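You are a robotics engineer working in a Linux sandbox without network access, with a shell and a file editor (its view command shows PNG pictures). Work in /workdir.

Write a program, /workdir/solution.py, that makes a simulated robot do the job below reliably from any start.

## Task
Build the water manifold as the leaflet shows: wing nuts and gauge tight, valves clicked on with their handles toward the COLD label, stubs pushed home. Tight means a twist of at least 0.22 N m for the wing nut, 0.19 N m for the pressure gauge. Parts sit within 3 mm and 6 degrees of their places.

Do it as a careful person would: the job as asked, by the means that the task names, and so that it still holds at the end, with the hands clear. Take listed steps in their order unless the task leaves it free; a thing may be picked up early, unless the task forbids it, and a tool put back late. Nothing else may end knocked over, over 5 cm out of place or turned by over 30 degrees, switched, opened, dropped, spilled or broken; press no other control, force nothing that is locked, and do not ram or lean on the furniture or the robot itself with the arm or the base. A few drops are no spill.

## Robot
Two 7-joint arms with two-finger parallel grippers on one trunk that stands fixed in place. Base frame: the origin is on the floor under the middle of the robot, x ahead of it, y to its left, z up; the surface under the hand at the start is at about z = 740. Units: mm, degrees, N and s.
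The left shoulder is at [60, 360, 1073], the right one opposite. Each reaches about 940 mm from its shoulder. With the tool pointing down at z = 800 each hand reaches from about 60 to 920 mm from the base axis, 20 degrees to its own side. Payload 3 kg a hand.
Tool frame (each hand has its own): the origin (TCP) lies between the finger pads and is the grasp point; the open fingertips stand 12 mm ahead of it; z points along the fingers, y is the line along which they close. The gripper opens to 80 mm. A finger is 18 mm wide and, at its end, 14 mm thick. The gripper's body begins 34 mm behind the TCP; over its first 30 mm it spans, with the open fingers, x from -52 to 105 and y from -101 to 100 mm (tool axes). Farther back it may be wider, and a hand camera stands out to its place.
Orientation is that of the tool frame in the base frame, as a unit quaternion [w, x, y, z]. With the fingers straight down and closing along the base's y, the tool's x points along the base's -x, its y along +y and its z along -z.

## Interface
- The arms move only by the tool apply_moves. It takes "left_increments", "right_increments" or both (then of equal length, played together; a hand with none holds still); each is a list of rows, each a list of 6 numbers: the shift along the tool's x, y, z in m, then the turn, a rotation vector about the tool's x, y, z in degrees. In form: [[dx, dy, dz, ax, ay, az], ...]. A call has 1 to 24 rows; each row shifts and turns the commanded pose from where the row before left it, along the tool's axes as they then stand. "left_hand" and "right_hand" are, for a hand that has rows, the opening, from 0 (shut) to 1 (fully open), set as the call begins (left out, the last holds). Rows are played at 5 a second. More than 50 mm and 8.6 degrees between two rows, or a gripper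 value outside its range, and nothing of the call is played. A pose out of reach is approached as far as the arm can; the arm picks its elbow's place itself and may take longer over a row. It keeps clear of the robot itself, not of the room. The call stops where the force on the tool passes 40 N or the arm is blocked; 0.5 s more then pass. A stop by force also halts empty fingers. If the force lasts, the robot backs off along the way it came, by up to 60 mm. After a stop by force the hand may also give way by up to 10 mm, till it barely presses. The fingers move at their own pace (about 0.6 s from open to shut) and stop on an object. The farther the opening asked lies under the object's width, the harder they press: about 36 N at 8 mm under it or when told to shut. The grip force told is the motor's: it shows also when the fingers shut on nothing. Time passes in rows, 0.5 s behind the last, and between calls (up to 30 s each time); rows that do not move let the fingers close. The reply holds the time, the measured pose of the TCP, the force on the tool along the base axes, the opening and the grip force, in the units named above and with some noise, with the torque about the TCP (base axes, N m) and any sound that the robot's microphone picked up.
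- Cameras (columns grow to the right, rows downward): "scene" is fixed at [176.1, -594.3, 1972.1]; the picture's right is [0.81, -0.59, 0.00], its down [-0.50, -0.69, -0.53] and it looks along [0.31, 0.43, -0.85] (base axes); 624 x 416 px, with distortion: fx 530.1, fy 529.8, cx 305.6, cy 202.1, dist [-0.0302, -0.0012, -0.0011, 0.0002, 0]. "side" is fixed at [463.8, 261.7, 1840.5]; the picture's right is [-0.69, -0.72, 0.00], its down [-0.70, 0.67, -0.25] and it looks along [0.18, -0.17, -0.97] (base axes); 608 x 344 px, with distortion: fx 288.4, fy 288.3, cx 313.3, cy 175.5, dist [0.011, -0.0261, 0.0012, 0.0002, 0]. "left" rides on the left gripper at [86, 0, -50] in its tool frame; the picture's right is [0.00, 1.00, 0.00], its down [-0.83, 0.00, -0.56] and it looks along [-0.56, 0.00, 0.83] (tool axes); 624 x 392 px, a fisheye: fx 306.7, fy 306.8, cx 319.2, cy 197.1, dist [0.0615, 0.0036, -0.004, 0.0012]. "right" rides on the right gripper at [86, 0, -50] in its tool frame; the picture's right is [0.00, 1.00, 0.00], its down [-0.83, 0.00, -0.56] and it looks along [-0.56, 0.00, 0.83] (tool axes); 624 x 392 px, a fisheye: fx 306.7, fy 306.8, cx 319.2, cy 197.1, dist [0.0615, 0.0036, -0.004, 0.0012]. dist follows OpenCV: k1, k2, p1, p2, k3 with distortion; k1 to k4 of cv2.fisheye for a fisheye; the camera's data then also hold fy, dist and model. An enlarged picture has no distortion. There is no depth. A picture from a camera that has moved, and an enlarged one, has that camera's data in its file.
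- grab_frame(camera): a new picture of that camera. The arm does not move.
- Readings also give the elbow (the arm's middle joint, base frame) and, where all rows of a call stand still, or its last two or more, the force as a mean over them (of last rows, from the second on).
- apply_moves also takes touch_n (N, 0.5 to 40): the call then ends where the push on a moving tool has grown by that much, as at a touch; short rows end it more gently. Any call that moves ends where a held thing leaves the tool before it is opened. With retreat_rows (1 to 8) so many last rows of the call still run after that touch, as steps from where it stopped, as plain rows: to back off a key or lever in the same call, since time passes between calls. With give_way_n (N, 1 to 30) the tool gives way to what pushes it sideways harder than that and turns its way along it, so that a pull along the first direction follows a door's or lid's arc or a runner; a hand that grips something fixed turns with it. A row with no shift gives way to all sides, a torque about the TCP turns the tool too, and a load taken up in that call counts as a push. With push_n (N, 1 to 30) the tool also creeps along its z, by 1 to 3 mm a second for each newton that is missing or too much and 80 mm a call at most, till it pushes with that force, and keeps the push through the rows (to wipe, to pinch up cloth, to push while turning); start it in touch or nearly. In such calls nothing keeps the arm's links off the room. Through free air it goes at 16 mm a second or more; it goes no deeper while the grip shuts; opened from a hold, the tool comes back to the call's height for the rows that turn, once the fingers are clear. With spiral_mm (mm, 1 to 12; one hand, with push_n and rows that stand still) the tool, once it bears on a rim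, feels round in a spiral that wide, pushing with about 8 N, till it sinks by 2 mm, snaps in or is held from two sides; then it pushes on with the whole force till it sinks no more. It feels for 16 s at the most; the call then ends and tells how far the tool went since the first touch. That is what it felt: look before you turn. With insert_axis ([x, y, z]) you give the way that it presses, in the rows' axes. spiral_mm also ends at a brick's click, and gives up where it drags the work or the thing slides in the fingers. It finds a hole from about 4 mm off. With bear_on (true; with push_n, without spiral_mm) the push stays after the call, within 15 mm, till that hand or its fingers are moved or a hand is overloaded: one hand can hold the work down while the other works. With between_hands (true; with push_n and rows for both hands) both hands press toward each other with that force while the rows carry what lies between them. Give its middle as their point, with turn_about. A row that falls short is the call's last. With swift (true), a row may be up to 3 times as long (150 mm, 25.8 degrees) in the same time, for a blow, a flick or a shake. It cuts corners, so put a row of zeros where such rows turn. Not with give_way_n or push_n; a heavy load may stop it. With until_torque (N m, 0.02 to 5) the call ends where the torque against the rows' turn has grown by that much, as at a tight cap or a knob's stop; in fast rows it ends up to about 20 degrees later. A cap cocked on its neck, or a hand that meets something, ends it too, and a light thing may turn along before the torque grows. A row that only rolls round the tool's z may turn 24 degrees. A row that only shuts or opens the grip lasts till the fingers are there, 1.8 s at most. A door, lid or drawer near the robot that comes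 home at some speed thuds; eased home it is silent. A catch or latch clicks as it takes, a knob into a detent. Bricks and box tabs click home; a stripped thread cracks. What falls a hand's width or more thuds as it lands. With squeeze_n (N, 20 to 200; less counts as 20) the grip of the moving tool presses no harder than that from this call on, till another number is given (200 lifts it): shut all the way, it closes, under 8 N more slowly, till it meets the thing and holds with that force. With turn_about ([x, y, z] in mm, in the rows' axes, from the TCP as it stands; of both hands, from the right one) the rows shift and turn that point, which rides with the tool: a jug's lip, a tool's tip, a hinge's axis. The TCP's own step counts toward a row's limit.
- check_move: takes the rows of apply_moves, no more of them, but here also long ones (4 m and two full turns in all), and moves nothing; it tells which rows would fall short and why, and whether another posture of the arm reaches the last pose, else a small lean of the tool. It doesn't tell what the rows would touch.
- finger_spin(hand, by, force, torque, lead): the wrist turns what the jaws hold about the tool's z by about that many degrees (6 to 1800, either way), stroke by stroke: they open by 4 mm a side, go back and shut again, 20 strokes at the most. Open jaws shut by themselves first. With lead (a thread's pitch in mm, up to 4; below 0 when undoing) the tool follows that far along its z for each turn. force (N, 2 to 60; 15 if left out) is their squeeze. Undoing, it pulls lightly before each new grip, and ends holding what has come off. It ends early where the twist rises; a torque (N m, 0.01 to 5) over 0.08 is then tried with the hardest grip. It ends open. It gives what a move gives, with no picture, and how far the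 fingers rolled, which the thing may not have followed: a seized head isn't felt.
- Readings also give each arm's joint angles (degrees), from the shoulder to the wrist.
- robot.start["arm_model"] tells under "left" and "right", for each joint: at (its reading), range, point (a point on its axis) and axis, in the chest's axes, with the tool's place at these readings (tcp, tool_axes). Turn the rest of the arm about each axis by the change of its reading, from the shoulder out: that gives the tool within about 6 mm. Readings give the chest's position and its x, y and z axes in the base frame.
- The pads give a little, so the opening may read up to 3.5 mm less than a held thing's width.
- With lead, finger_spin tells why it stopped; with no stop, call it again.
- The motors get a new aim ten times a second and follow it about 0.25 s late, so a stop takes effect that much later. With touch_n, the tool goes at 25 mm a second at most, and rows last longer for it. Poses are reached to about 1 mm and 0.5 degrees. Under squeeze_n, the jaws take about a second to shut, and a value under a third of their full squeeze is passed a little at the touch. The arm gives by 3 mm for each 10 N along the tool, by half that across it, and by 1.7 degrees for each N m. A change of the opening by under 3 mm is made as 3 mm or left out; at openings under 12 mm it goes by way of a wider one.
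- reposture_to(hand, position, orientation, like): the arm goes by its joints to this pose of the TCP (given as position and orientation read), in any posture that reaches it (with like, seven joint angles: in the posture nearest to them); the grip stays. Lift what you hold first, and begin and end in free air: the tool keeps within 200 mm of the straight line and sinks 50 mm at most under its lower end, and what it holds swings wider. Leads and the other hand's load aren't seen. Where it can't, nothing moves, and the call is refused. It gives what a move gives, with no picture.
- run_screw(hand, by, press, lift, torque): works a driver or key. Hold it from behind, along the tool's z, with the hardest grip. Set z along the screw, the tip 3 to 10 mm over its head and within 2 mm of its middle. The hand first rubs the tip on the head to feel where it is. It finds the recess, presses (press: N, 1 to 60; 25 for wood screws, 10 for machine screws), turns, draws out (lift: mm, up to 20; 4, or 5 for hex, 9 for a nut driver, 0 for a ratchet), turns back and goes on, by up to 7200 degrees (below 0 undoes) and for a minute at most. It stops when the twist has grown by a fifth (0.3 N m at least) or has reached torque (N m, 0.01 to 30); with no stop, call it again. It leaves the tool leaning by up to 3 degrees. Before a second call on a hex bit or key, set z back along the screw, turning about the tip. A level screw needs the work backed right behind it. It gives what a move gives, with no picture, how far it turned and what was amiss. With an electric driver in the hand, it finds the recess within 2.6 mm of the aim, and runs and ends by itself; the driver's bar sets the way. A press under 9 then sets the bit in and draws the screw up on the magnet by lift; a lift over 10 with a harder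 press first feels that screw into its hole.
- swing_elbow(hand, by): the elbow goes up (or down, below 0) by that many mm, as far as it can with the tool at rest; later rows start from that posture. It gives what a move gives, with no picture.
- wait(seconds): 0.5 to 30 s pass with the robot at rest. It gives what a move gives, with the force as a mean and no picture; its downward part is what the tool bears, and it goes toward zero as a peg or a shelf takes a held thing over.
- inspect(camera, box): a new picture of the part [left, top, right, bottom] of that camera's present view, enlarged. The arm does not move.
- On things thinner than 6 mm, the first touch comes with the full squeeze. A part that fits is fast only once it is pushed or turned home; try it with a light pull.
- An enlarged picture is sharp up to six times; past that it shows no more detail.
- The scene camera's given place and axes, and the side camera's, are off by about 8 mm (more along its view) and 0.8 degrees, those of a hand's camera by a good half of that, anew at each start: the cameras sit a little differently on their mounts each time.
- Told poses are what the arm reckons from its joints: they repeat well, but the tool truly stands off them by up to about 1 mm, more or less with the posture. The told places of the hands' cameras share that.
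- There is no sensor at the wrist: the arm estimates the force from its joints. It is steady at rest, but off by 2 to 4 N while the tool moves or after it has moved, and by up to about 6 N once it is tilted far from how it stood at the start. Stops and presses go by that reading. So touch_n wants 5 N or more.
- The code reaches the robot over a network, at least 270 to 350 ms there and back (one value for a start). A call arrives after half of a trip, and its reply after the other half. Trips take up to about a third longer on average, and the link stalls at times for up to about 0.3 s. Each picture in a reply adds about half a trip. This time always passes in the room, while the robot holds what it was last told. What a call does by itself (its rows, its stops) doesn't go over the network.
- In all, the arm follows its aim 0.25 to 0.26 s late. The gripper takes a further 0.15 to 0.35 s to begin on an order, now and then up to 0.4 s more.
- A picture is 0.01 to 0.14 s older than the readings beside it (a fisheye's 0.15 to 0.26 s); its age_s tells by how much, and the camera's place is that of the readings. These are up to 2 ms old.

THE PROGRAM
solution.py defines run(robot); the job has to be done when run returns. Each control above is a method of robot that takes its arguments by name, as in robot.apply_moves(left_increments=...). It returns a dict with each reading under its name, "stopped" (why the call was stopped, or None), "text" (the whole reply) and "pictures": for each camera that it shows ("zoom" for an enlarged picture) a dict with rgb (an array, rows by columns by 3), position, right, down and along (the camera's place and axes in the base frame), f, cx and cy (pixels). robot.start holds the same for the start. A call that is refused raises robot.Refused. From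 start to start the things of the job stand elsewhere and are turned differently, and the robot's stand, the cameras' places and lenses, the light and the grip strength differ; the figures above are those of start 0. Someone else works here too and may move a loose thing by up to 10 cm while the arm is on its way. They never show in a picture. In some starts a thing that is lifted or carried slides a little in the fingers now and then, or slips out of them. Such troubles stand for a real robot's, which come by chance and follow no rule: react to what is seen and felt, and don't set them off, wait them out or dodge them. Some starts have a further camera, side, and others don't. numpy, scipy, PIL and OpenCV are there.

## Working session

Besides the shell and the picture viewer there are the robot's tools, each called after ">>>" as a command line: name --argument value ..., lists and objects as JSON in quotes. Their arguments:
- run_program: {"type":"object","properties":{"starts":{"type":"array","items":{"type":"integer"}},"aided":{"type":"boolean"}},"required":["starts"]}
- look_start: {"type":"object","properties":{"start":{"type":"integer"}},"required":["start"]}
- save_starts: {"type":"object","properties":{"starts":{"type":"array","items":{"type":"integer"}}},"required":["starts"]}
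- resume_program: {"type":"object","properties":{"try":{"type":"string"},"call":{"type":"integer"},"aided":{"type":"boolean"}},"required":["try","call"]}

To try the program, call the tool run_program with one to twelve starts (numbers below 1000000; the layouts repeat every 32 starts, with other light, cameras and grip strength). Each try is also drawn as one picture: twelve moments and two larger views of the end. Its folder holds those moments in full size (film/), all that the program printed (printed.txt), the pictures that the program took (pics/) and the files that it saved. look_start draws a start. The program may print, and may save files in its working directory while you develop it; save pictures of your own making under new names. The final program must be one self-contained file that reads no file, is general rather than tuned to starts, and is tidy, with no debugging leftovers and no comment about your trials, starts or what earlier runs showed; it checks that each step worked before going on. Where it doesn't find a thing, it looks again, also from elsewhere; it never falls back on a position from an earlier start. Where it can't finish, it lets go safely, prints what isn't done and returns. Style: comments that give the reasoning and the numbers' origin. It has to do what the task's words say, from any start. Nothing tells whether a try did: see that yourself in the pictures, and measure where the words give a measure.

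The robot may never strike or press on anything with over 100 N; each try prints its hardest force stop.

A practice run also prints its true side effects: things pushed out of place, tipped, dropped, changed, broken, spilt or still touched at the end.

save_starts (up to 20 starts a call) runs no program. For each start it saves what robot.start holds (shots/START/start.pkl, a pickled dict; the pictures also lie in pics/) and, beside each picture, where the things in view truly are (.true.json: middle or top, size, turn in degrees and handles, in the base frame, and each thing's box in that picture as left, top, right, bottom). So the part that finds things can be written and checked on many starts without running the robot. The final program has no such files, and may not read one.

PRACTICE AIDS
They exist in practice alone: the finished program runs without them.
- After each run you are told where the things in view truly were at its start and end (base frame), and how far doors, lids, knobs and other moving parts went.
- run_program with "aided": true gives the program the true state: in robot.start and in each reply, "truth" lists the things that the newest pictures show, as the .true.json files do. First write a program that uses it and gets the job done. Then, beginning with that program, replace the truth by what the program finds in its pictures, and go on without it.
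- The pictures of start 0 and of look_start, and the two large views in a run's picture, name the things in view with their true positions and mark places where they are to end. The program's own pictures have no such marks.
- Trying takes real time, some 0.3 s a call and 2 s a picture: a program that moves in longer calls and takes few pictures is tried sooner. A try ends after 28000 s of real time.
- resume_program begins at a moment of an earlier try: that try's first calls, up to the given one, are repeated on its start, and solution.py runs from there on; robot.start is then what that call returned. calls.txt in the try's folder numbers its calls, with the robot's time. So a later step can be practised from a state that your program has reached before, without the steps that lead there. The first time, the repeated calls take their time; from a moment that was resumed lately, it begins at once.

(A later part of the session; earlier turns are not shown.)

```bash
cd /workdir; ls; wc -l src/*.py tools/*
```

```text
old
pics
runs
shots
solution.py
src
start0
tools
v
    81 src/a_geo.py
    92 src/b_shape.py
    87 src/c_parts.py
   262 src/d_vision.py
   106 src/e_things.py
   260 src/f_search.py
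    83 src/g_kin.py
    75 src/h_arm.py
   233 src/i_plan.py
    86 src/x2.py
     2 tools/all.sh
    33 tools/base.py
     3 tools/build.sh
    32 tools/cal.py
    25 tools/chk.py
    42 tools/data.py
    27 tools/f1.py
    32 tools/f2.py
    20 tools/f3.py
     8 tools/f4.py
    26 tools/f5.py
    24 tools/f6.py
    29 tools/f7.py
    12 tools/f8.py
    59 tools/fitshape.py
    10 tools/list.py
    31 tools/mont.py
    23 tools/ortho.py
    21 tools/reach.py
     6 tools/s1.py
     3 tools/show.py
    24 tools/surv.py
    23 tools/t1.py
    12 tools/tile.py
     2 tools/x.sh
  1894 total
```

```bash
cd /workdir; cat src/a_geo.py src/b_shape.py src/c_parts.py
```

```text
import itertools

import cv2
import numpy as np
from scipy.spatial import ConvexHull, cKDTree
from scipy.spatial.transform import Rotation as Rot


# ---------------------------------------------------------------------------------------------
# Poses: 4 x 4 matrices in mm, singly or in stacks
# ---------------------------------------------------------------------------------------------

def pose(R=np.eye(3), p=(0, 0, 0)):
    R, p = np.asarray(R, float), np.asarray(p, float)
    T = np.zeros(np.broadcast_shapes(R.shape[:-2], p.shape[:-1]) + (4, 4))
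    T[..., :3, :3], T[..., :3, 3], T[..., 3, 3] = R, p, 1
    return T


def shift(x=0, y=0, z=0):
    return pose(p=np.stack(np.broadcast_arrays(x, y, z), -1))


def turn(axis, degrees):
    vector = np.multiply.outer(np.radians(degrees), np.eye(3)['xyz'.index(axis)])
    return pose(Rot.from_rotvec(vector).as_matrix())


def inv(T):
    R = np.swapaxes(T[..., :3, :3], -1, -2)
    return pose(R, -(R @ T[..., :3, 3:])[..., 0])


def apply(T, points):
    points = np.asarray(points, float)
    if points.ndim == 1:
        return T[..., :3, :3] @ points + T[..., :3, 3]
    return points @ np.swapaxes(T[..., :3, :3], -1, -2) + T[..., None, :3, 3]


def nudge(T, step):
    """T shifted by step[:3] and turned about its own origin by the rotation vector step[3:]."""
    step = np.asarray(step, float)
    return pose(Rot.from_rotvec(step[..., 3:]).as_matrix() @ T[..., :3, :3],
                T[..., :3, 3] + step[..., :3])


def offset(A, B):
    """The step with which nudge takes A to B."""
    R = B[..., :3, :3] @ np.swapaxes(A[..., :3, :3], -1, -2)
    return np.concatenate([B[..., :3, 3] - A[..., :3, 3], Rot.from_matrix(R).as_rotvec()], -1)


def norm(v):
    return np.linalg.norm(v, axis=-1)


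def unit(v):
    return v / np.maximum(norm(v), 1e-12)[..., None]


def angle(a, b):
    return np.degrees(np.arccos(np.clip((unit(a) * unit(b)).sum(-1), -1, 1)))


def heading(v):
    return np.degrees(np.arctan2(v[..., 1], v[..., 0]))


def wrap(degrees):
    return (degrees + 180) % 360 - 180


def ramp(value, low, high):
    return np.clip((value - low) / (high - low), 0, 1)


UP = np.array([0., 0, 1])
DOWN = turn('y', 180)       # the tool pointing down, its camera toward the robot


# ---------------------------------------------------------------------------------------------
# Shapes: every thing is a set of convex pieces, each in one colour
# ---------------------------------------------------------------------------------------------

WOOD, BRASS, RED, BLUE, BLACK, GREY, SEAM, UNSURE = range(8)


def box(x, y, z):
    """Corners of a box; a single number stands for a half width."""
    return np.array(list(itertools.product(*[(-s, s) if np.isscalar(s) else s for s in (x, y, z)])),
                    float)


def lathe(*profile, sides=32):
    """Corners of a round or many-sided piece about z, from (radius, height) pairs."""
    a = np.arange(sides) * 2 * np.pi / sides
    return np.vstack([np.c_[r * np.cos(a), r * np.sin(a), np.full(sides, z)] for r, z in profile])


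def prism(axis, span, *outline):
    """Corners of an outline drawn out along one axis."""
    return np.vstack([np.insert(np.array(outline, float), 'xyz'.index(axis), s, 1) for s in span])


class Shape:
    """Points along the edges and on the skin of a set of (corners, colour) pieces."""

    def __init__(self, pieces, spacing):
        self.pieces = pieces
        self.hulls = [ConvexHull(corners) for corners, _ in pieces]
        planes = [np.unique(hull.equations.round(6), axis=0) for hull in self.hulls]
        self.first = np.cumsum([0] + [len(p) for p in planes[:-1]])
        self.planes = np.vstack(planes)
        self.corners = np.vstack([corners for corners, _ in pieces])
        self.middle = (self.corners.min(0) + self.corners.max(0)) / 2
        self.radius = norm(self.corners - self.middle).max()
        self.spacing = spacing
        edges, skin = [], []
        for hull, (_, colour) in zip(self.hulls, pieces):
            edges += self._edges(hull, colour)
            skin += self._skin(hull, colour)
        edges, skin = np.vstack(edges), np.vstack(skin)
        edges = edges[self.distance(edges[:, :3]) > -0.15]
        skin = skin[self.distance(skin[:, :3] + 0.05 * skin[:, 3:6]) > 0]
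        self.edge, self.tangent, self.side_a, self.side_b, rest = np.split(edges, [3, 6, 9, 12], 1)
        self.length, self.edge_colour = rest[:, 0], rest[:, 1].astype(int)
        self.sharp = angle(self.side_a, self.side_b) > 25
        skin = skin[np.random.default_rng(0).permutation(len(skin))]
        self.skin, self.normal, self.colour = skin[:, :3], skin[:, 3:6], skin[:, 6].astype(int)

    def _edges(self, hull, colour):
        rows, normals = [], hull.equations[:, :3]
        for i, neighbours in enumerate(hull.neighbors):
            for k, j in enumerate(neighbours):
                if j > i and normals[i] @ normals[j] < 0.9999:
                    a, b = hull.points[np.delete(hull.simplices[i], k)]
                    n = int(np.ceil(norm(b - a) / self.spacing))
                    rest = np.r_[unit(b - a), normals[i], normals[j], norm(b - a) / n, colour]
                    along = (np.arange(n)[:, None] + 0.5) / n
                    rows.append(np.c_[a + along * (b - a), np.tile(rest, (n, 1))])
        return rows

    def _skin(self, hull, colour):
        rng = np.random.default_rng(0)
        a, b, c = hull.points[hull.simplices].transpose(1, 0, 2)
        area = np.cumsum(norm(np.cross(b - a, c - a))) / 2
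        marks = np.arange(0.5, max(1, area[-1] / self.spacing ** 2)) * self.spacing ** 2
        face = np.minimum(np.searchsorted(area, marks), len(area) - 1)
        w = rng.dirichlet([1, 1, 1], len(face))
        points = w[:, :1] * a[face] + w[:, 1:2] * b[face] + w[:, 2:] * c[face]
        return [np.c_[points, hull.equations[face, :3], np.full(len(face), colour)]]

    def distance(self, points):
        """Roughly how far points lie outside the shape; below 0 inside."""
        heights = points @ self.planes[:, :3].T + self.planes[:, 3]
        return np.maximum.reduceat(heights, self.first, 1).min(1)

    def hides(self, points, eye, swell=-0.2):
        """Which lines from the points to the eye pass through a piece."""
        heights = points @ self.planes[:, :3].T + self.planes[:, 3] - swell
        rates = (eye - points) @ self.planes[:, :3].T
        crossing = -heights / np.where(np.abs(rates) < 1e-9, 1e-9, rates)
        enter = np.maximum.reduceat(np.where(rates < 0, crossing, 0), self.first, 1)
        leave = np.minimum.reduceat(np.where(rates >= 0, crossing, 1), self.first, 1)
        return (np.maximum(enter, 0) < np.minimum(leave, 1)).any(1)

    def outline(self, eye):
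        """The edge points that face an eye, and which of them lie on a piece's rim."""
        a = ((eye - self.edge) * self.side_a).sum(1) > 0
        b = ((eye - self.edge) * self.side_b).sum(1) > 0
        facing = np.flatnonzero((a != b) | (a & b & self.sharp))
        return facing, (a != b)[facing]
# ---------------------------------------------------------------------------------------------
# The parts, as measured in close pictures (mm). Each stands upright on z = 0 of its own frame.
# ---------------------------------------------------------------------------------------------

# On the board, x points to the inlets and y to the HOT label.
LANE, STUD, CRADLE_FLOOR, STUD_TOP = 42, 122, 24, 71
BAR, PORT_TOP = 28, 42                  # a manifold's square body and the top of its ports
PORTS = {BLUE: (-75, -25, 25), RED: (-50, 50)}
GAUGE_PORT = 79


def mouth(radius, z, outward):
    """The rim of a hole, as a wafer that only lends its edge to the fit."""
    return lathe((radius, z), (radius, z + 0.25 * outward)), UNSURE


def board_shape():
    pieces = [(box(170, 85, (0, 18)), WOOD),
              (box(24.7, (-81, -67.3), (18, 18.3)), BLUE), (box(24.7, (67.3, 81), (18, 18.3)), RED)]
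    wall = prism('x', (102, 138), (14.6, 24), (14.6, 32), (17.5, 36), (21, 36), (21, 24))
    stop = prism('y', (-14, 14), (140.3, 24), (140.3, 25.7), (143, 29), (147, 29), (147, 24))
    for end in ([1, 1, 1], [-1, 1, 1]):
        pieces.append((box((102, 147), 70, (18, CRADLE_FLOOR)) * end, BLACK))
        pieces.append(((lathe((4, 24), (4, 70), (3, STUD_TOP)) + [STUD, 0, 0]) * end, UNSURE))
        pieces += [((corners + [0, y, 0]) * end, BLACK)
                   for y in (LANE, -LANE) for corners in (wall, wall * [1, -1, 1], stop)]
    return Shape(pieces, 5)


def manifold_shape(colour):
    """The inlet is at the +x end."""
    section = [(y * a, 14 + z * b) for a, b in ((14, 12.7), (12.7, 14)) for y in (1, -1) for z in (1, -1)]
    lengthwise = shift(z=14) @ turn('y', 90)
    port = lambda x, r: (lathe((r, 27), (r, PORT_TOP - 1.4), (r - 1.4, PORT_TOP)) + [x, 0, 0], BRASS)
    return Shape([(box((98.7, 140), 14.1, (0, BAR)), colour), (box((-140, -94.7), 14.1, (0, BAR)), colour),
                  (prism('x', (-94.7, 98.7), *section), GREY), (box((-94.7, 98.7), 14.1, (9, 19)), colour),
                  (apply(lengthwise, lathe((9.5, 140), (9.5, 149.5), sides=6)), BRASS),
                  (apply(lengthwise, lathe((7.5, 149.5), (7.5, 163), (6.5, 164))), BRASS)]
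                 + [port(x, 6.2) for x in PORTS[colour]] + [port(GAUGE_PORT, 6)] * (colour == BLUE), 3.5)


def strap_shape():
    """Its length lies along y; the legs are bevelled to slip over the manifolds."""
    leg = prism('x', (-12, 12), (56.7, 11), (61, 11), (61, 0), (60, 0), (56.7, 4))
    return Shape([(box(12, 61, (11, 16)), GREY), (leg, GREY), (leg * [1, -1, 1], GREY),
                  mouth(4.8, 16, 1)], 2.5)


def stub_shape(colour):
    return Shape([(lathe((6.5, 0), (7.8, 1.5), (7.8, 88.5), (6.5, 90)), colour),
                  mouth(5.5, 90, 1), mouth(5.5, 0, -1)], 2.5)


def valve_shape(colour):
    """The narrow bore is below, the wide one above, and the handle on the -y side."""
    stem = apply(shift(z=26) @ turn('x', 90), lathe((3.3, 10), (3.3, 18), sides=16))
    belly = lathe((11.5, 15), (12.4, 20), (12.7, 26), (12.4, 31), (12, 36))
    return Shape([(lathe((11.5, 0), (11.5, 15)), BRASS), (belly, BRASS), (lathe((12, 36), (12, 56)), BRASS),
                  (stem, BRASS), (box(3.8, (-23.8, -18), (12.7, 39.3)), colour),
                  mouth(6.5, 0, -1), mouth(8.2, 56, 1)], 2)


def nut_shape():
    wing = prism('y', (-2, 2), (7.5, 2), (12, 2), (21.8, 12.5), (21.8, 22), (13, 22), (7.5, 11))
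    return Shape([(lathe((8.9, 0), (8.9, 11)), GREY), (wing, GREY), (wing * [-1, 1, 1], GREY),
                  mouth(4.3, 11, 1), mouth(4.8, 0, -1)], 1.5)


def gauge_shape():
    return Shape([(lathe((10.5, 0), (10.5, 13)), BRASS), (lathe((10, 13), (10, 30)), BRASS),
                  (lathe((22, 30), (25, 33), (25, 51), (24, 52)), BLACK),
                  (lathe((23.4, 52), (23.4, 52.3)), GREY), mouth(7, 0, -1)], 2.5)


def peg_board_shape(x, y, *pegs):
    return Shape([(box(x, y, (0, 9.7)), WOOD)]
                 + [(lathe((5, 9.7), (5, 20), sides=16) + [*at, 0], WOOD) for at in pegs], 3)


def rack_shape():
    return Shape([(box(112, 25, (0, 33)), WOOD)], 4)


def leaflet_shape():
    """A tent card whose face leans back by 20 degrees."""
    return Shape([(prism('y', (-214, 214), (-100, 0), (12, 310), (-94, 0)), GREY),
                  (prism('y', (-214, 214), (-94, 0), (12, 310), (96, 0)), UNSURE)], 10)
```

```bash
cd /workdir; cat src/d_vision.py src/e_things.py
```

```text
# ---------------------------------------------------------------------------------------------
# Seeing: a coarse search by colour, then a fit of the shape's edges to the pictures
# ---------------------------------------------------------------------------------------------

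# The hand camera's nominal place in the tool frame.
CAMERA = pose(np.transpose([[0, 1, 0], [-0.827, 0, -0.5622], [-0.5622, 0, 0.827]]), [86.3, 0, -51])


def tints(rgb):
    """Red over green, green over blue and brightness, as logarithms: light only adds to them."""
    logs = np.log(cv2.GaussianBlur(rgb.astype(np.float32), (0, 0), 0.8) + 8)
    return logs[..., 0] - logs[..., 1], logs[..., 1] - logs[..., 2], logs.mean(2)


def sample(image, uv):
    uv = uv.astype(np.float32)
    return cv2.remap(image, uv[..., 0], uv[..., 1], cv2.INTER_LINEAR)


class View:
    """One enlarged picture of a hand camera; these have no distortion."""

    def __init__(self, picture, arm):
        self.arm = arm
        self.told = pose(np.transpose([picture['right'], picture['down'], picture['along']]),
                         picture['position'])
        self.f, self.centre = picture['f'], np.array([picture['cx'], picture['cy']])
        self.slack = np.zeros(3)        # how far the arm truly stood off its told pose
        self.rgb = picture['rgb']
        smooth = cv2.GaussianBlur(self.rgb.astype(np.float32), (0, 0), 0.9)
        self.slopes = [cv2.Sobel(smooth, -1, *d) / 8 for d in ((1, 0), (0, 1))]
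        self.opening = arm.opening
        self.cover_fingers()
        self.maps = self._classify()

    def cover_fingers(self):
        self.free = np.zeros(self.rgb.shape[:2], np.float32)
        self.free[3:-3, 3:-3] = 1
        for corners in finger_corners(self.opening):
            self.paint(self.free, apply(self.tool, corners), 0, int(1.5 + self.f / 60))

    @property
    def camera(self):
        return shift(*self.slack) @ self.told @ self.arm.mount

    @property
    def tool(self):
        return shift(*self.slack) @ self.told @ inv(CAMERA)

    def _classify(self):
        """How much each pixel looks like each colour. The bench's wood is the reference, which
        takes out the camera's cast and exposure; the ramps lie midway between the colours."""
        red, yellow, light = tints(self.rgb)
        if self.arm.wood is None:
            self.arm.wood = np.median(red[self.free > 0]), np.median(yellow[self.free > 0])
        red, yellow = red - self.arm.wood[0], yellow - self.arm.wood[1]
        woody = (np.abs(red) < 0.07) & (np.abs(yellow) < 0.12) & (light > 4.2)
        light = light - (np.median(light[woody]) if woody.sum() > 2000 else 5.05)
        maps = np.zeros((8,) + light.shape, np.float32)
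        maps[RED] = ramp(red, 0.3, 0.55)
        maps[BLUE] = ramp(-yellow, 0.33, 0.5) * ramp(-red, 0.1, 0.25)
        maps[BRASS] = ramp(yellow + 0.55 * np.maximum(light, -1.1), 0.15, 0.4) * (1 - maps[RED])
        plain = 1 - maps[[RED, BLUE, BRASS]].max(0)
        maps[BLACK] = ramp(-light - 0.7 * np.maximum(yellow, -0.2), 0.55, 0.85) * plain
        maps[BLACK] *= 1 - ramp(yellow + 0.5 * light, -0.35, -0.15)
        # Wood grows more colourful in the shade, so there a smaller lack of colour means grey.
        maps[GREY] = ramp(-red - yellow - 0.22 * np.clip(light, -0.8, 0), 0.1, 0.2) * plain * (1 - maps[BLACK])
        maps[WOOD] = plain * (1 - maps[BLACK]) * (1 - maps[GREY])
        # Wood on wood shows only by a seam of shadow.
        steep = np.hypot(*[np.abs(s).mean(2) for s in self.slopes])
        pure = cv2.erode(plain * (1 - maps[GREY]), np.ones((5, 5)))
        maps[SEAM] = cv2.GaussianBlur(cv2.dilate(ramp(steep, 3, 10) * pure, np.ones((3, 3))), (0, 0), 1)
        return maps

    def project(self, points):
        local = apply(inv(self.camera), points)
        depth = np.maximum(local[..., 2], 1)
        return self.f * local[..., :2] / depth[..., None] + self.centre, depth

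    def paint(self, image, corners, value, grow=0):
        uv = np.clip(self.project(corners)[0], -9000, 9000).round().astype(np.int32)
        rim = cv2.convexHull(uv)
        cv2.fillConvexPoly(image, rim, value)
        if grow:
            cv2.polylines(image, [rim], True, value, 2 * grow + 1)

    def shows(self, point, radius=0):
        uv, depth = self.project(point)
        margin = radius * self.f / depth
        return depth > 30 and (uv > -margin).all() and (uv < self.rgb.shape[1::-1] + margin).all()


def sight_fingers(views):
    """A first measure of where a camera sits, good to 1 mm: the two black patches that stay put
    in like views from several places are the open fingertips."""
    view = views[0]
    dark = np.uint8(np.median([v.maps[BLACK] for v in views], 0) > 0.5)
    dark = cv2.morphologyEx(dark, cv2.MORPH_OPEN, np.ones((9, 9)))
    _, _, sizes, middles = cv2.connectedComponentsWithStats(dark)
    middles = middles[1 + np.argsort(-sizes[1:, cv2.CC_STAT_AREA])[:2]]
    rays = np.c_[(middles[np.argsort(middles[:, 0])] - view.centre) / view.f, np.ones(len(middles))]
    tips = apply(inv(CAMERA), [[-1.6, -46, 2.3], [-1.6, 46, 2.3]])
    if len(rays) == 2:
        place = tips.mean(0) - rays.mean(0) * norm(tips[1] - tips[0]) / norm(rays[1] - rays[0])
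        if norm(place) < 25:
            view.arm.mount = shift(*place)
    for view in views:
        view.cover_fingers()


def in_sight(points, thing, view, others):
    """Which points of a thing are in the picture, hidden by no finger, no other thing and not by itself."""
    eye = view.camera[:3, 3]
    spread = lambda t: np.degrees(np.arcsin(min(1, t.shape.radius / norm(t.middle - eye))))
    seen = sample(view.free, view.project(points)[0][None])[0] > 0.99
    for other in dict.fromkeys([thing, *others]):
        if angle(other.middle - eye, thing.middle - eye) < spread(other) + spread(thing):
            into, swell = inv(other.T), -0.2 if other is thing else 0.3
            seen[seen] = ~other.shape.hides(apply(into, points[seen]), apply(into, eye), swell)
    return seen


class EdgeSearch:
    """The edges of the picture that lie across a thing's outline, within reach mm of it.
    J tells how the outline moves in the picture as the thing shifts, and turns about the pivot."""

    def __init__(self, thing, view, others, reach, pivot):
        shape, camera = thing.shape, view.camera
        seen, rim = shape.outline(apply(inv(thing.T), camera[:3, 3]))
        points = apply(thing.T, shape.edge[seen])
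        uv, depth = view.project(points)
        keep = in_sight(points, thing, view, others) if len(seen) else np.zeros(0, bool)
        self.count = keep.sum()
        if not self.count:
            return
        seen, rim, points, uv, depth = seen[keep], rim[keep], points[keep], uv[keep], depth[keep]
        R = thing.T[:3, :3]
        along = view.project(points + shape.tangent[seen] @ R.T)[0] - uv
        across = unit(along)[:, ::-1] * [1, -1]
        outward = view.project(points + (shape.side_a + shape.side_b)[seen] @ R.T)[0] - uv
        across *= np.where((outward * across).sum(1) < 0, -1, 1)[:, None]
        self.scale = view.f / np.median(depth)
        # Each sample counts by the length of edge that it stands for.
        self.weight = np.minimum(norm(along) * shape.length[seen] / 4, 1.5)
        self.points = points
        # The shift of an edge in the picture for a shift of its point in the room.
        self.rate = np.c_[across * view.f, -((uv - view.centre) * across).sum(1)] / depth[:, None]
        self.rate = self.rate @ camera[:3, :3].T

        self.span = int(max(reach * self.scale, 3)) + 2
        steps = np.arange(-self.span, self.span + 1)
        line = uv[:, None] + steps[:, None] * across[:, None]
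        gx, gy = (sample(s, line) for s in view.slopes)
        nx, ny = across.T[:, :, None, None]
        steep = norm(gx * nx + gy * ny)
        left, mid, right = steep[:, :-2], steep[:, 1:-1], steep[:, 2:]
        strength = np.maximum(mid - norm(gx * ny - gy * nx)[:, 1:-1] - 1, 0)
        strength *= (mid >= left) & (mid > right) & (sample(view.free, line)[:, 1:-1] > 0.99)
        where = steps[1:-1] + 0.5 * (left - right) / np.minimum(left - 2 * mid + right, -1e-6)
        merit = strength / (strength + 4)
        # On a rim the true edge has the piece's own colour inside and another outside.
        # A search that reaches far would meet too many other edges, so it takes only these.
        colours, doubt = shape.edge_colour[seen], 0.45 * (reach < 9)
        belief = np.full_like(merit, float(reach < 9))
        for colour in set(colours[rim]) - {WOOD, UNSURE}:
            rows = rim & (colours == colour)
            out = 2 * across[rows, None]
            inner, outer = (sample(view.maps[colour], line[rows, 1:-1] + s) for s in (-out, out))
            belief[rows] = doubt + (1 - doubt) * ramp(inner - outer, 0, 0.5)
        merit *= belief
        best = np.argsort(-merit, 1)[:, :5]
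        self.where, self.merit, strength = (np.take_along_axis(a, best, 1) for a in (where, merit, strength))
        self.strong = strength / (strength + 1.5)
        self.J = np.c_[self.rate, np.cross(points - pivot, self.rate)]

    def match(self, moved, width):
        """For each sample, once moved by so many pixels: its edge, and how much to trust it."""
        trust = self.merit / (1 + ((self.where - moved[..., None]) / width) ** 2) ** 2
        best = trust.argmax(-1)
        return self.where[np.arange(self.count), best], trust.max(-1) * self.weight

    def support(self):
        """How much of the outline lies on an edge, and how much outline there is."""
        near = np.exp(-(self.where / (0.9 + 0.25 * self.scale)) ** 2)
        return ((self.strong * near).max(1) * self.weight).sum(), self.weight.sum()


def searches_for(thing, views, others, reach):
    parts = [thing, *thing.riders]
    found = [(view, EdgeSearch(part, view, [*parts, *others], reach, thing.middle))
             for part in parts for view in views if view.shows(part.middle, part.shape.radius)]
    return [(view, s) for view, s in found if s.count]


def snap(thing, views, others, reach):
    """Moves the thing to the best of many short fits. One alone may catch on a parallel edge."""
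    searches = [s for _, s in searches_for(thing, views, others, reach)]
    # The starts are spread so that the outline moves by about half the reach in each of them.
    motion = np.vstack([s.J / s.scale for s in searches] + [np.zeros((1, 6))])
    narrowness = np.diag(thing.give ** -2) + motion.T @ motion / len(motion) / (reach / 3) ** 2
    steps = np.random.default_rng(0).normal(size=(40, 6)) @ np.linalg.inv(np.linalg.cholesky(narrowness))
    steps *= np.linspace(0, 1.2, 40)[:, None]
    for narrowing in (0.3, 0.3, 0.2, 0.2, 0.12, 0.12, 0.06):
        H, g = np.tile(np.diag(thing.give ** -2), (len(steps), 1, 1)), np.zeros_like(steps)
        score = -((steps / thing.give) ** 2).sum(1) / 2
        for s in searches:
            width = max(narrowing * reach * s.scale, 1.5)
            target, trust = s.match(steps @ s.J.T, width)
            weighted = s.J.T * trust[:, None] / max(1.5, width / 2) ** 2
            H += weighted @ s.J
            g += (weighted @ target[..., None])[..., 0]
            score += trust.sum(1)
        steps = np.linalg.solve(H, g[..., None])[..., 0]
    thing.budge(steps[score.argmax()])


def fit(things, views, others=(), reaches=(2, 1), slack=0.5, calibrate=False):
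    """Moves the things till their outlines lie on the edges in all views (Gauss-Newton).

    A thing's give says how far it may leave its pose. Each view may be off by slack mm, the arm's
    own error; with calibrate, the cameras' mounts are found as well."""
    arms = list(dict.fromkeys(view.arm for view in views)) if calibrate else []
    slacks, mounts = 6 * len(things), 6 * len(things) + 3 * len(views)
    prior = np.concatenate([thing.give for thing in things] + [np.full(3 * len(views), slack)]
                           + [[1, 1, 1, 0.01, 0.01, 0.01]] * len(arms)) ** -2.0
    drift = np.zeros(len(prior))
    drift[slacks:mounts] = np.ravel([view.slack for view in views])
    for reach in reaches:
        terms = []
        for i, thing in enumerate(things):
            for view, s in searches_for(thing, views, [*things, *others], reach):
                index = [6 * i + np.arange(6), slacks + 3 * views.index(view) + np.arange(3)]
                J = [s.J, -s.rate]
                if calibrate:
                    index.append(mounts + 6 * arms.index(view.arm) + np.arange(6))
                    lever = np.cross(s.points - view.camera[:3, 3], s.rate)
                    J += [-s.rate @ view.told[:3, :3], -lever @ view.told[:3, :3]]
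                terms.append((s, np.concatenate(index), np.hstack(J)))
        step = np.zeros(len(prior))
        for narrowing in (0.6, 0.6, 0.45, 0.45, 0.3, 0.3):
            H, g = np.diag(prior), -prior * drift
            for s, index, J in terms:
                width = max(narrowing * reach * s.scale, 1.3)
                target, trust = s.match(J @ step[index], width)
                # Neighbouring samples share their errors, so each counts as 1.5 px uncertain.
                weighted = J.T * trust / max(1.5, width / 2) ** 2
                H[np.ix_(index, index)] += weighted @ J
                g[index] += weighted @ target
            step = np.linalg.solve(H, g)
        drift += step
        for i, thing in enumerate(things):
            thing.budge(step[6 * i:6 * i + 6])
        for j, view in enumerate(views):
            view.slack = view.slack + step[slacks + 3 * j:slacks + 3 * j + 3]
        for k, arm in enumerate(arms):
            arm.mount = nudge(arm.mount, step[mounts + 6 * k:mounts + 6 * k + 6])


def edge_score(thing, views, others=()):
    """The share of the thing's visible outline that lies on edges in the pictures."""
    hit, length = sum((s.support() for _, s in searches_for(thing, views, others, 0.5)), np.array([0, 10]))
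    return hit / length


# ---------------------------------------------------------------------------------------------
# Kinds of things: how they can lie, and where the fingers can pinch them
# ---------------------------------------------------------------------------------------------

TABLE = 740
ROUND = range(0, 360, 15)


class Pinch:
    """A point between two faces that lie width apart along the y of frame. A round one can be
    pinched from any side about the frame's z. The cost says how little it is liked."""

    def __init__(self, frame, width, cost=0, sides=(0, 180)):
        self.frame, self.width, self.cost, self.sides = frame, width, cost, sides


class Kind:
    """rests: how it lies on a level top; leans: how else it is found, propped on something;
    lifts: how far above the bench. twins: the turns about its z after which it looks the same;
    doubles: the moves after which it nearly does."""

    def __init__(self, name, shape, count=1, rests=(np.eye(4),), pinches=(), leans=(), lifts=(0,),
                 twins=(0,), doubles=()):
        self.name, self.shape, self.count, self.pinches, self.lifts = name, shape, count, pinches, lifts
        self.twins, self.doubles = turn('z', twins), doubles
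        self.round = twins is ROUND
        self.rests, self.leans = ([self.grounded(R @ shift(*-shape.middle), 0) for R in turns]
                                  for turns in (rests, leans))

    def grounded(self, T, level):
        return shift(z=level - apply(T, self.shape.corners)[..., 2].min(-1)) @ T


def manifold_kind(name, colour):
    bar = [Pinch(shift(x, 0, 14) @ turn('x', roll), BAR, abs(x) / 40)
           for x in (0, -25, 25, -50, 50) for roll in (0, 90)]
    ports = [Pinch(shift(x, 0, 35) @ turn('z', 90), 12.4, 2 + abs(x) / 40) for x in PORTS[colour]]
    return Kind(name, manifold_shape(colour), 1, turn('x', [0, 90, -90]), bar + ports,
                doubles=[turn('z', 180)])


def valve_kind(name, colour):
    # Lying, it rolls till the handle touches, 112 degrees from upright, unless something stops it.
    lying = lambda roll, pitch=0: turn('y', pitch) @ turn('x', roll) @ turn('y', 90) @ turn('z', 90)
    body = [Pinch(shift(z=z), 24, cost, ROUND)
            for z, cost in ((3, 1), (8, 1), (28, 0.5), (48, 0), (52, 0.3), (55, 0.7))]
    ends = Pinch(shift(z=28) @ turn('x', 90), 56, 1.5)
    leans = [lying(150), lying(60), lying(0)] + [lying(roll, pitch) for roll in (100, 40) for pitch in (14, -14)]
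    return Kind(name, valve_shape(colour), len(PORTS[colour]), [np.eye(4), lying(112), lying(-112)],
                body + [ends], leans, (0, 10), doubles=[shift(z=56) @ turn('y', 180)])


def stub_kind(name, colour):
    return Kind(name, stub_shape(colour), len(PORTS[colour]), turn('y', [0, 90]),
                [Pinch(shift(z=z), 15.6, cost, ROUND) for z, cost in ((8, 0), (45, 1), (82, 0))],
                lifts=(0, 8), twins=ROUND)


BOARD = Kind('board', board_shape())
MANIFOLD = {BLUE: manifold_kind('cold manifold', BLUE), RED: manifold_kind('hot manifold', RED)}
VALVE = {BLUE: valve_kind('blue valve', BLUE), RED: valve_kind('red valve', RED)}
STUB = {BLUE: stub_kind('blue stub', BLUE), RED: stub_kind('red stub', RED)}
STRAP = Kind('strap', strap_shape(), 2, turn('y', [0, 90, 180]),
             [Pinch(shift(0, y, 13.5) @ turn('z', 90), 24, abs(y) / 40) for y in (0, -20, 20, -40, 40)],
             twins=(0, 180))
NUT = Kind('wing nut', nut_shape(), 2, turn('x', [0, 90, 180]),
           [Pinch(shift(z=8), 17.8), Pinch(shift(z=17) @ turn('z', 90), 43.6, 0.5),
            Pinch(shift(z=5.5) @ turn('x', 90), 11, 2)], twins=(0, 180))
GAUGE = Kind('gauge', gauge_shape(), 1, turn('y', [0, 180, 66, 90]),
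             [Pinch(shift(z=43), 50, 0, ROUND), Pinch(shift(z=7), 21, 1, ROUND),
              Pinch(shift(z=18), 20, 1, ROUND)], turn('y', [155, 20]), (0, 10), ROUND)
LEAFLET = Kind('leaflet', leaflet_shape())
RACK = Kind('rack', rack_shape())
PEG_BOARD = Kind('peg board', peg_board_shape(110, 50, (-80, 26), (0, 26), (80, 26), (-40, -26), (40, -26)))
STAND = Kind('gauge stand', peg_board_shape(30, 30, (0, 0)), twins=(0, 90, 180, 270))

# How far a thing may be from where it is believed to be: mm along, and radians about, the base axes.
LOOSE = np.array([10, 10, 6, 0.4, 0.4, 0.4])
FLAT = np.array([10, 10, 0.3, 0.002, 0.002, 0.3])


class Thing:
    def __init__(self, kind, T, give=LOOSE):
        self.kind, self.shape, self.T, self.give = kind, kind.shape, T, give
        self.riders = []        # the things fitted to it, which move with it

    @property
    def middle(self):
        return apply(self.T, self.shape.middle)

    def put(self, T):
        move = T @ inv(self.T)
        for rider in self.riders:
            rider.T = move @ rider.T
        self.T = T

    def budge(self, step):
        self.put(nudge(self.T @ shift(*self.shape.middle), step) @ shift(*-self.shape.middle))

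    def copy(self, T, give):
        twin = Thing(self.kind, self.T, give)
        twin.riders = [Thing(rider.kind, rider.T) for rider in self.riders]
        twin.put(T)
        return twin
```

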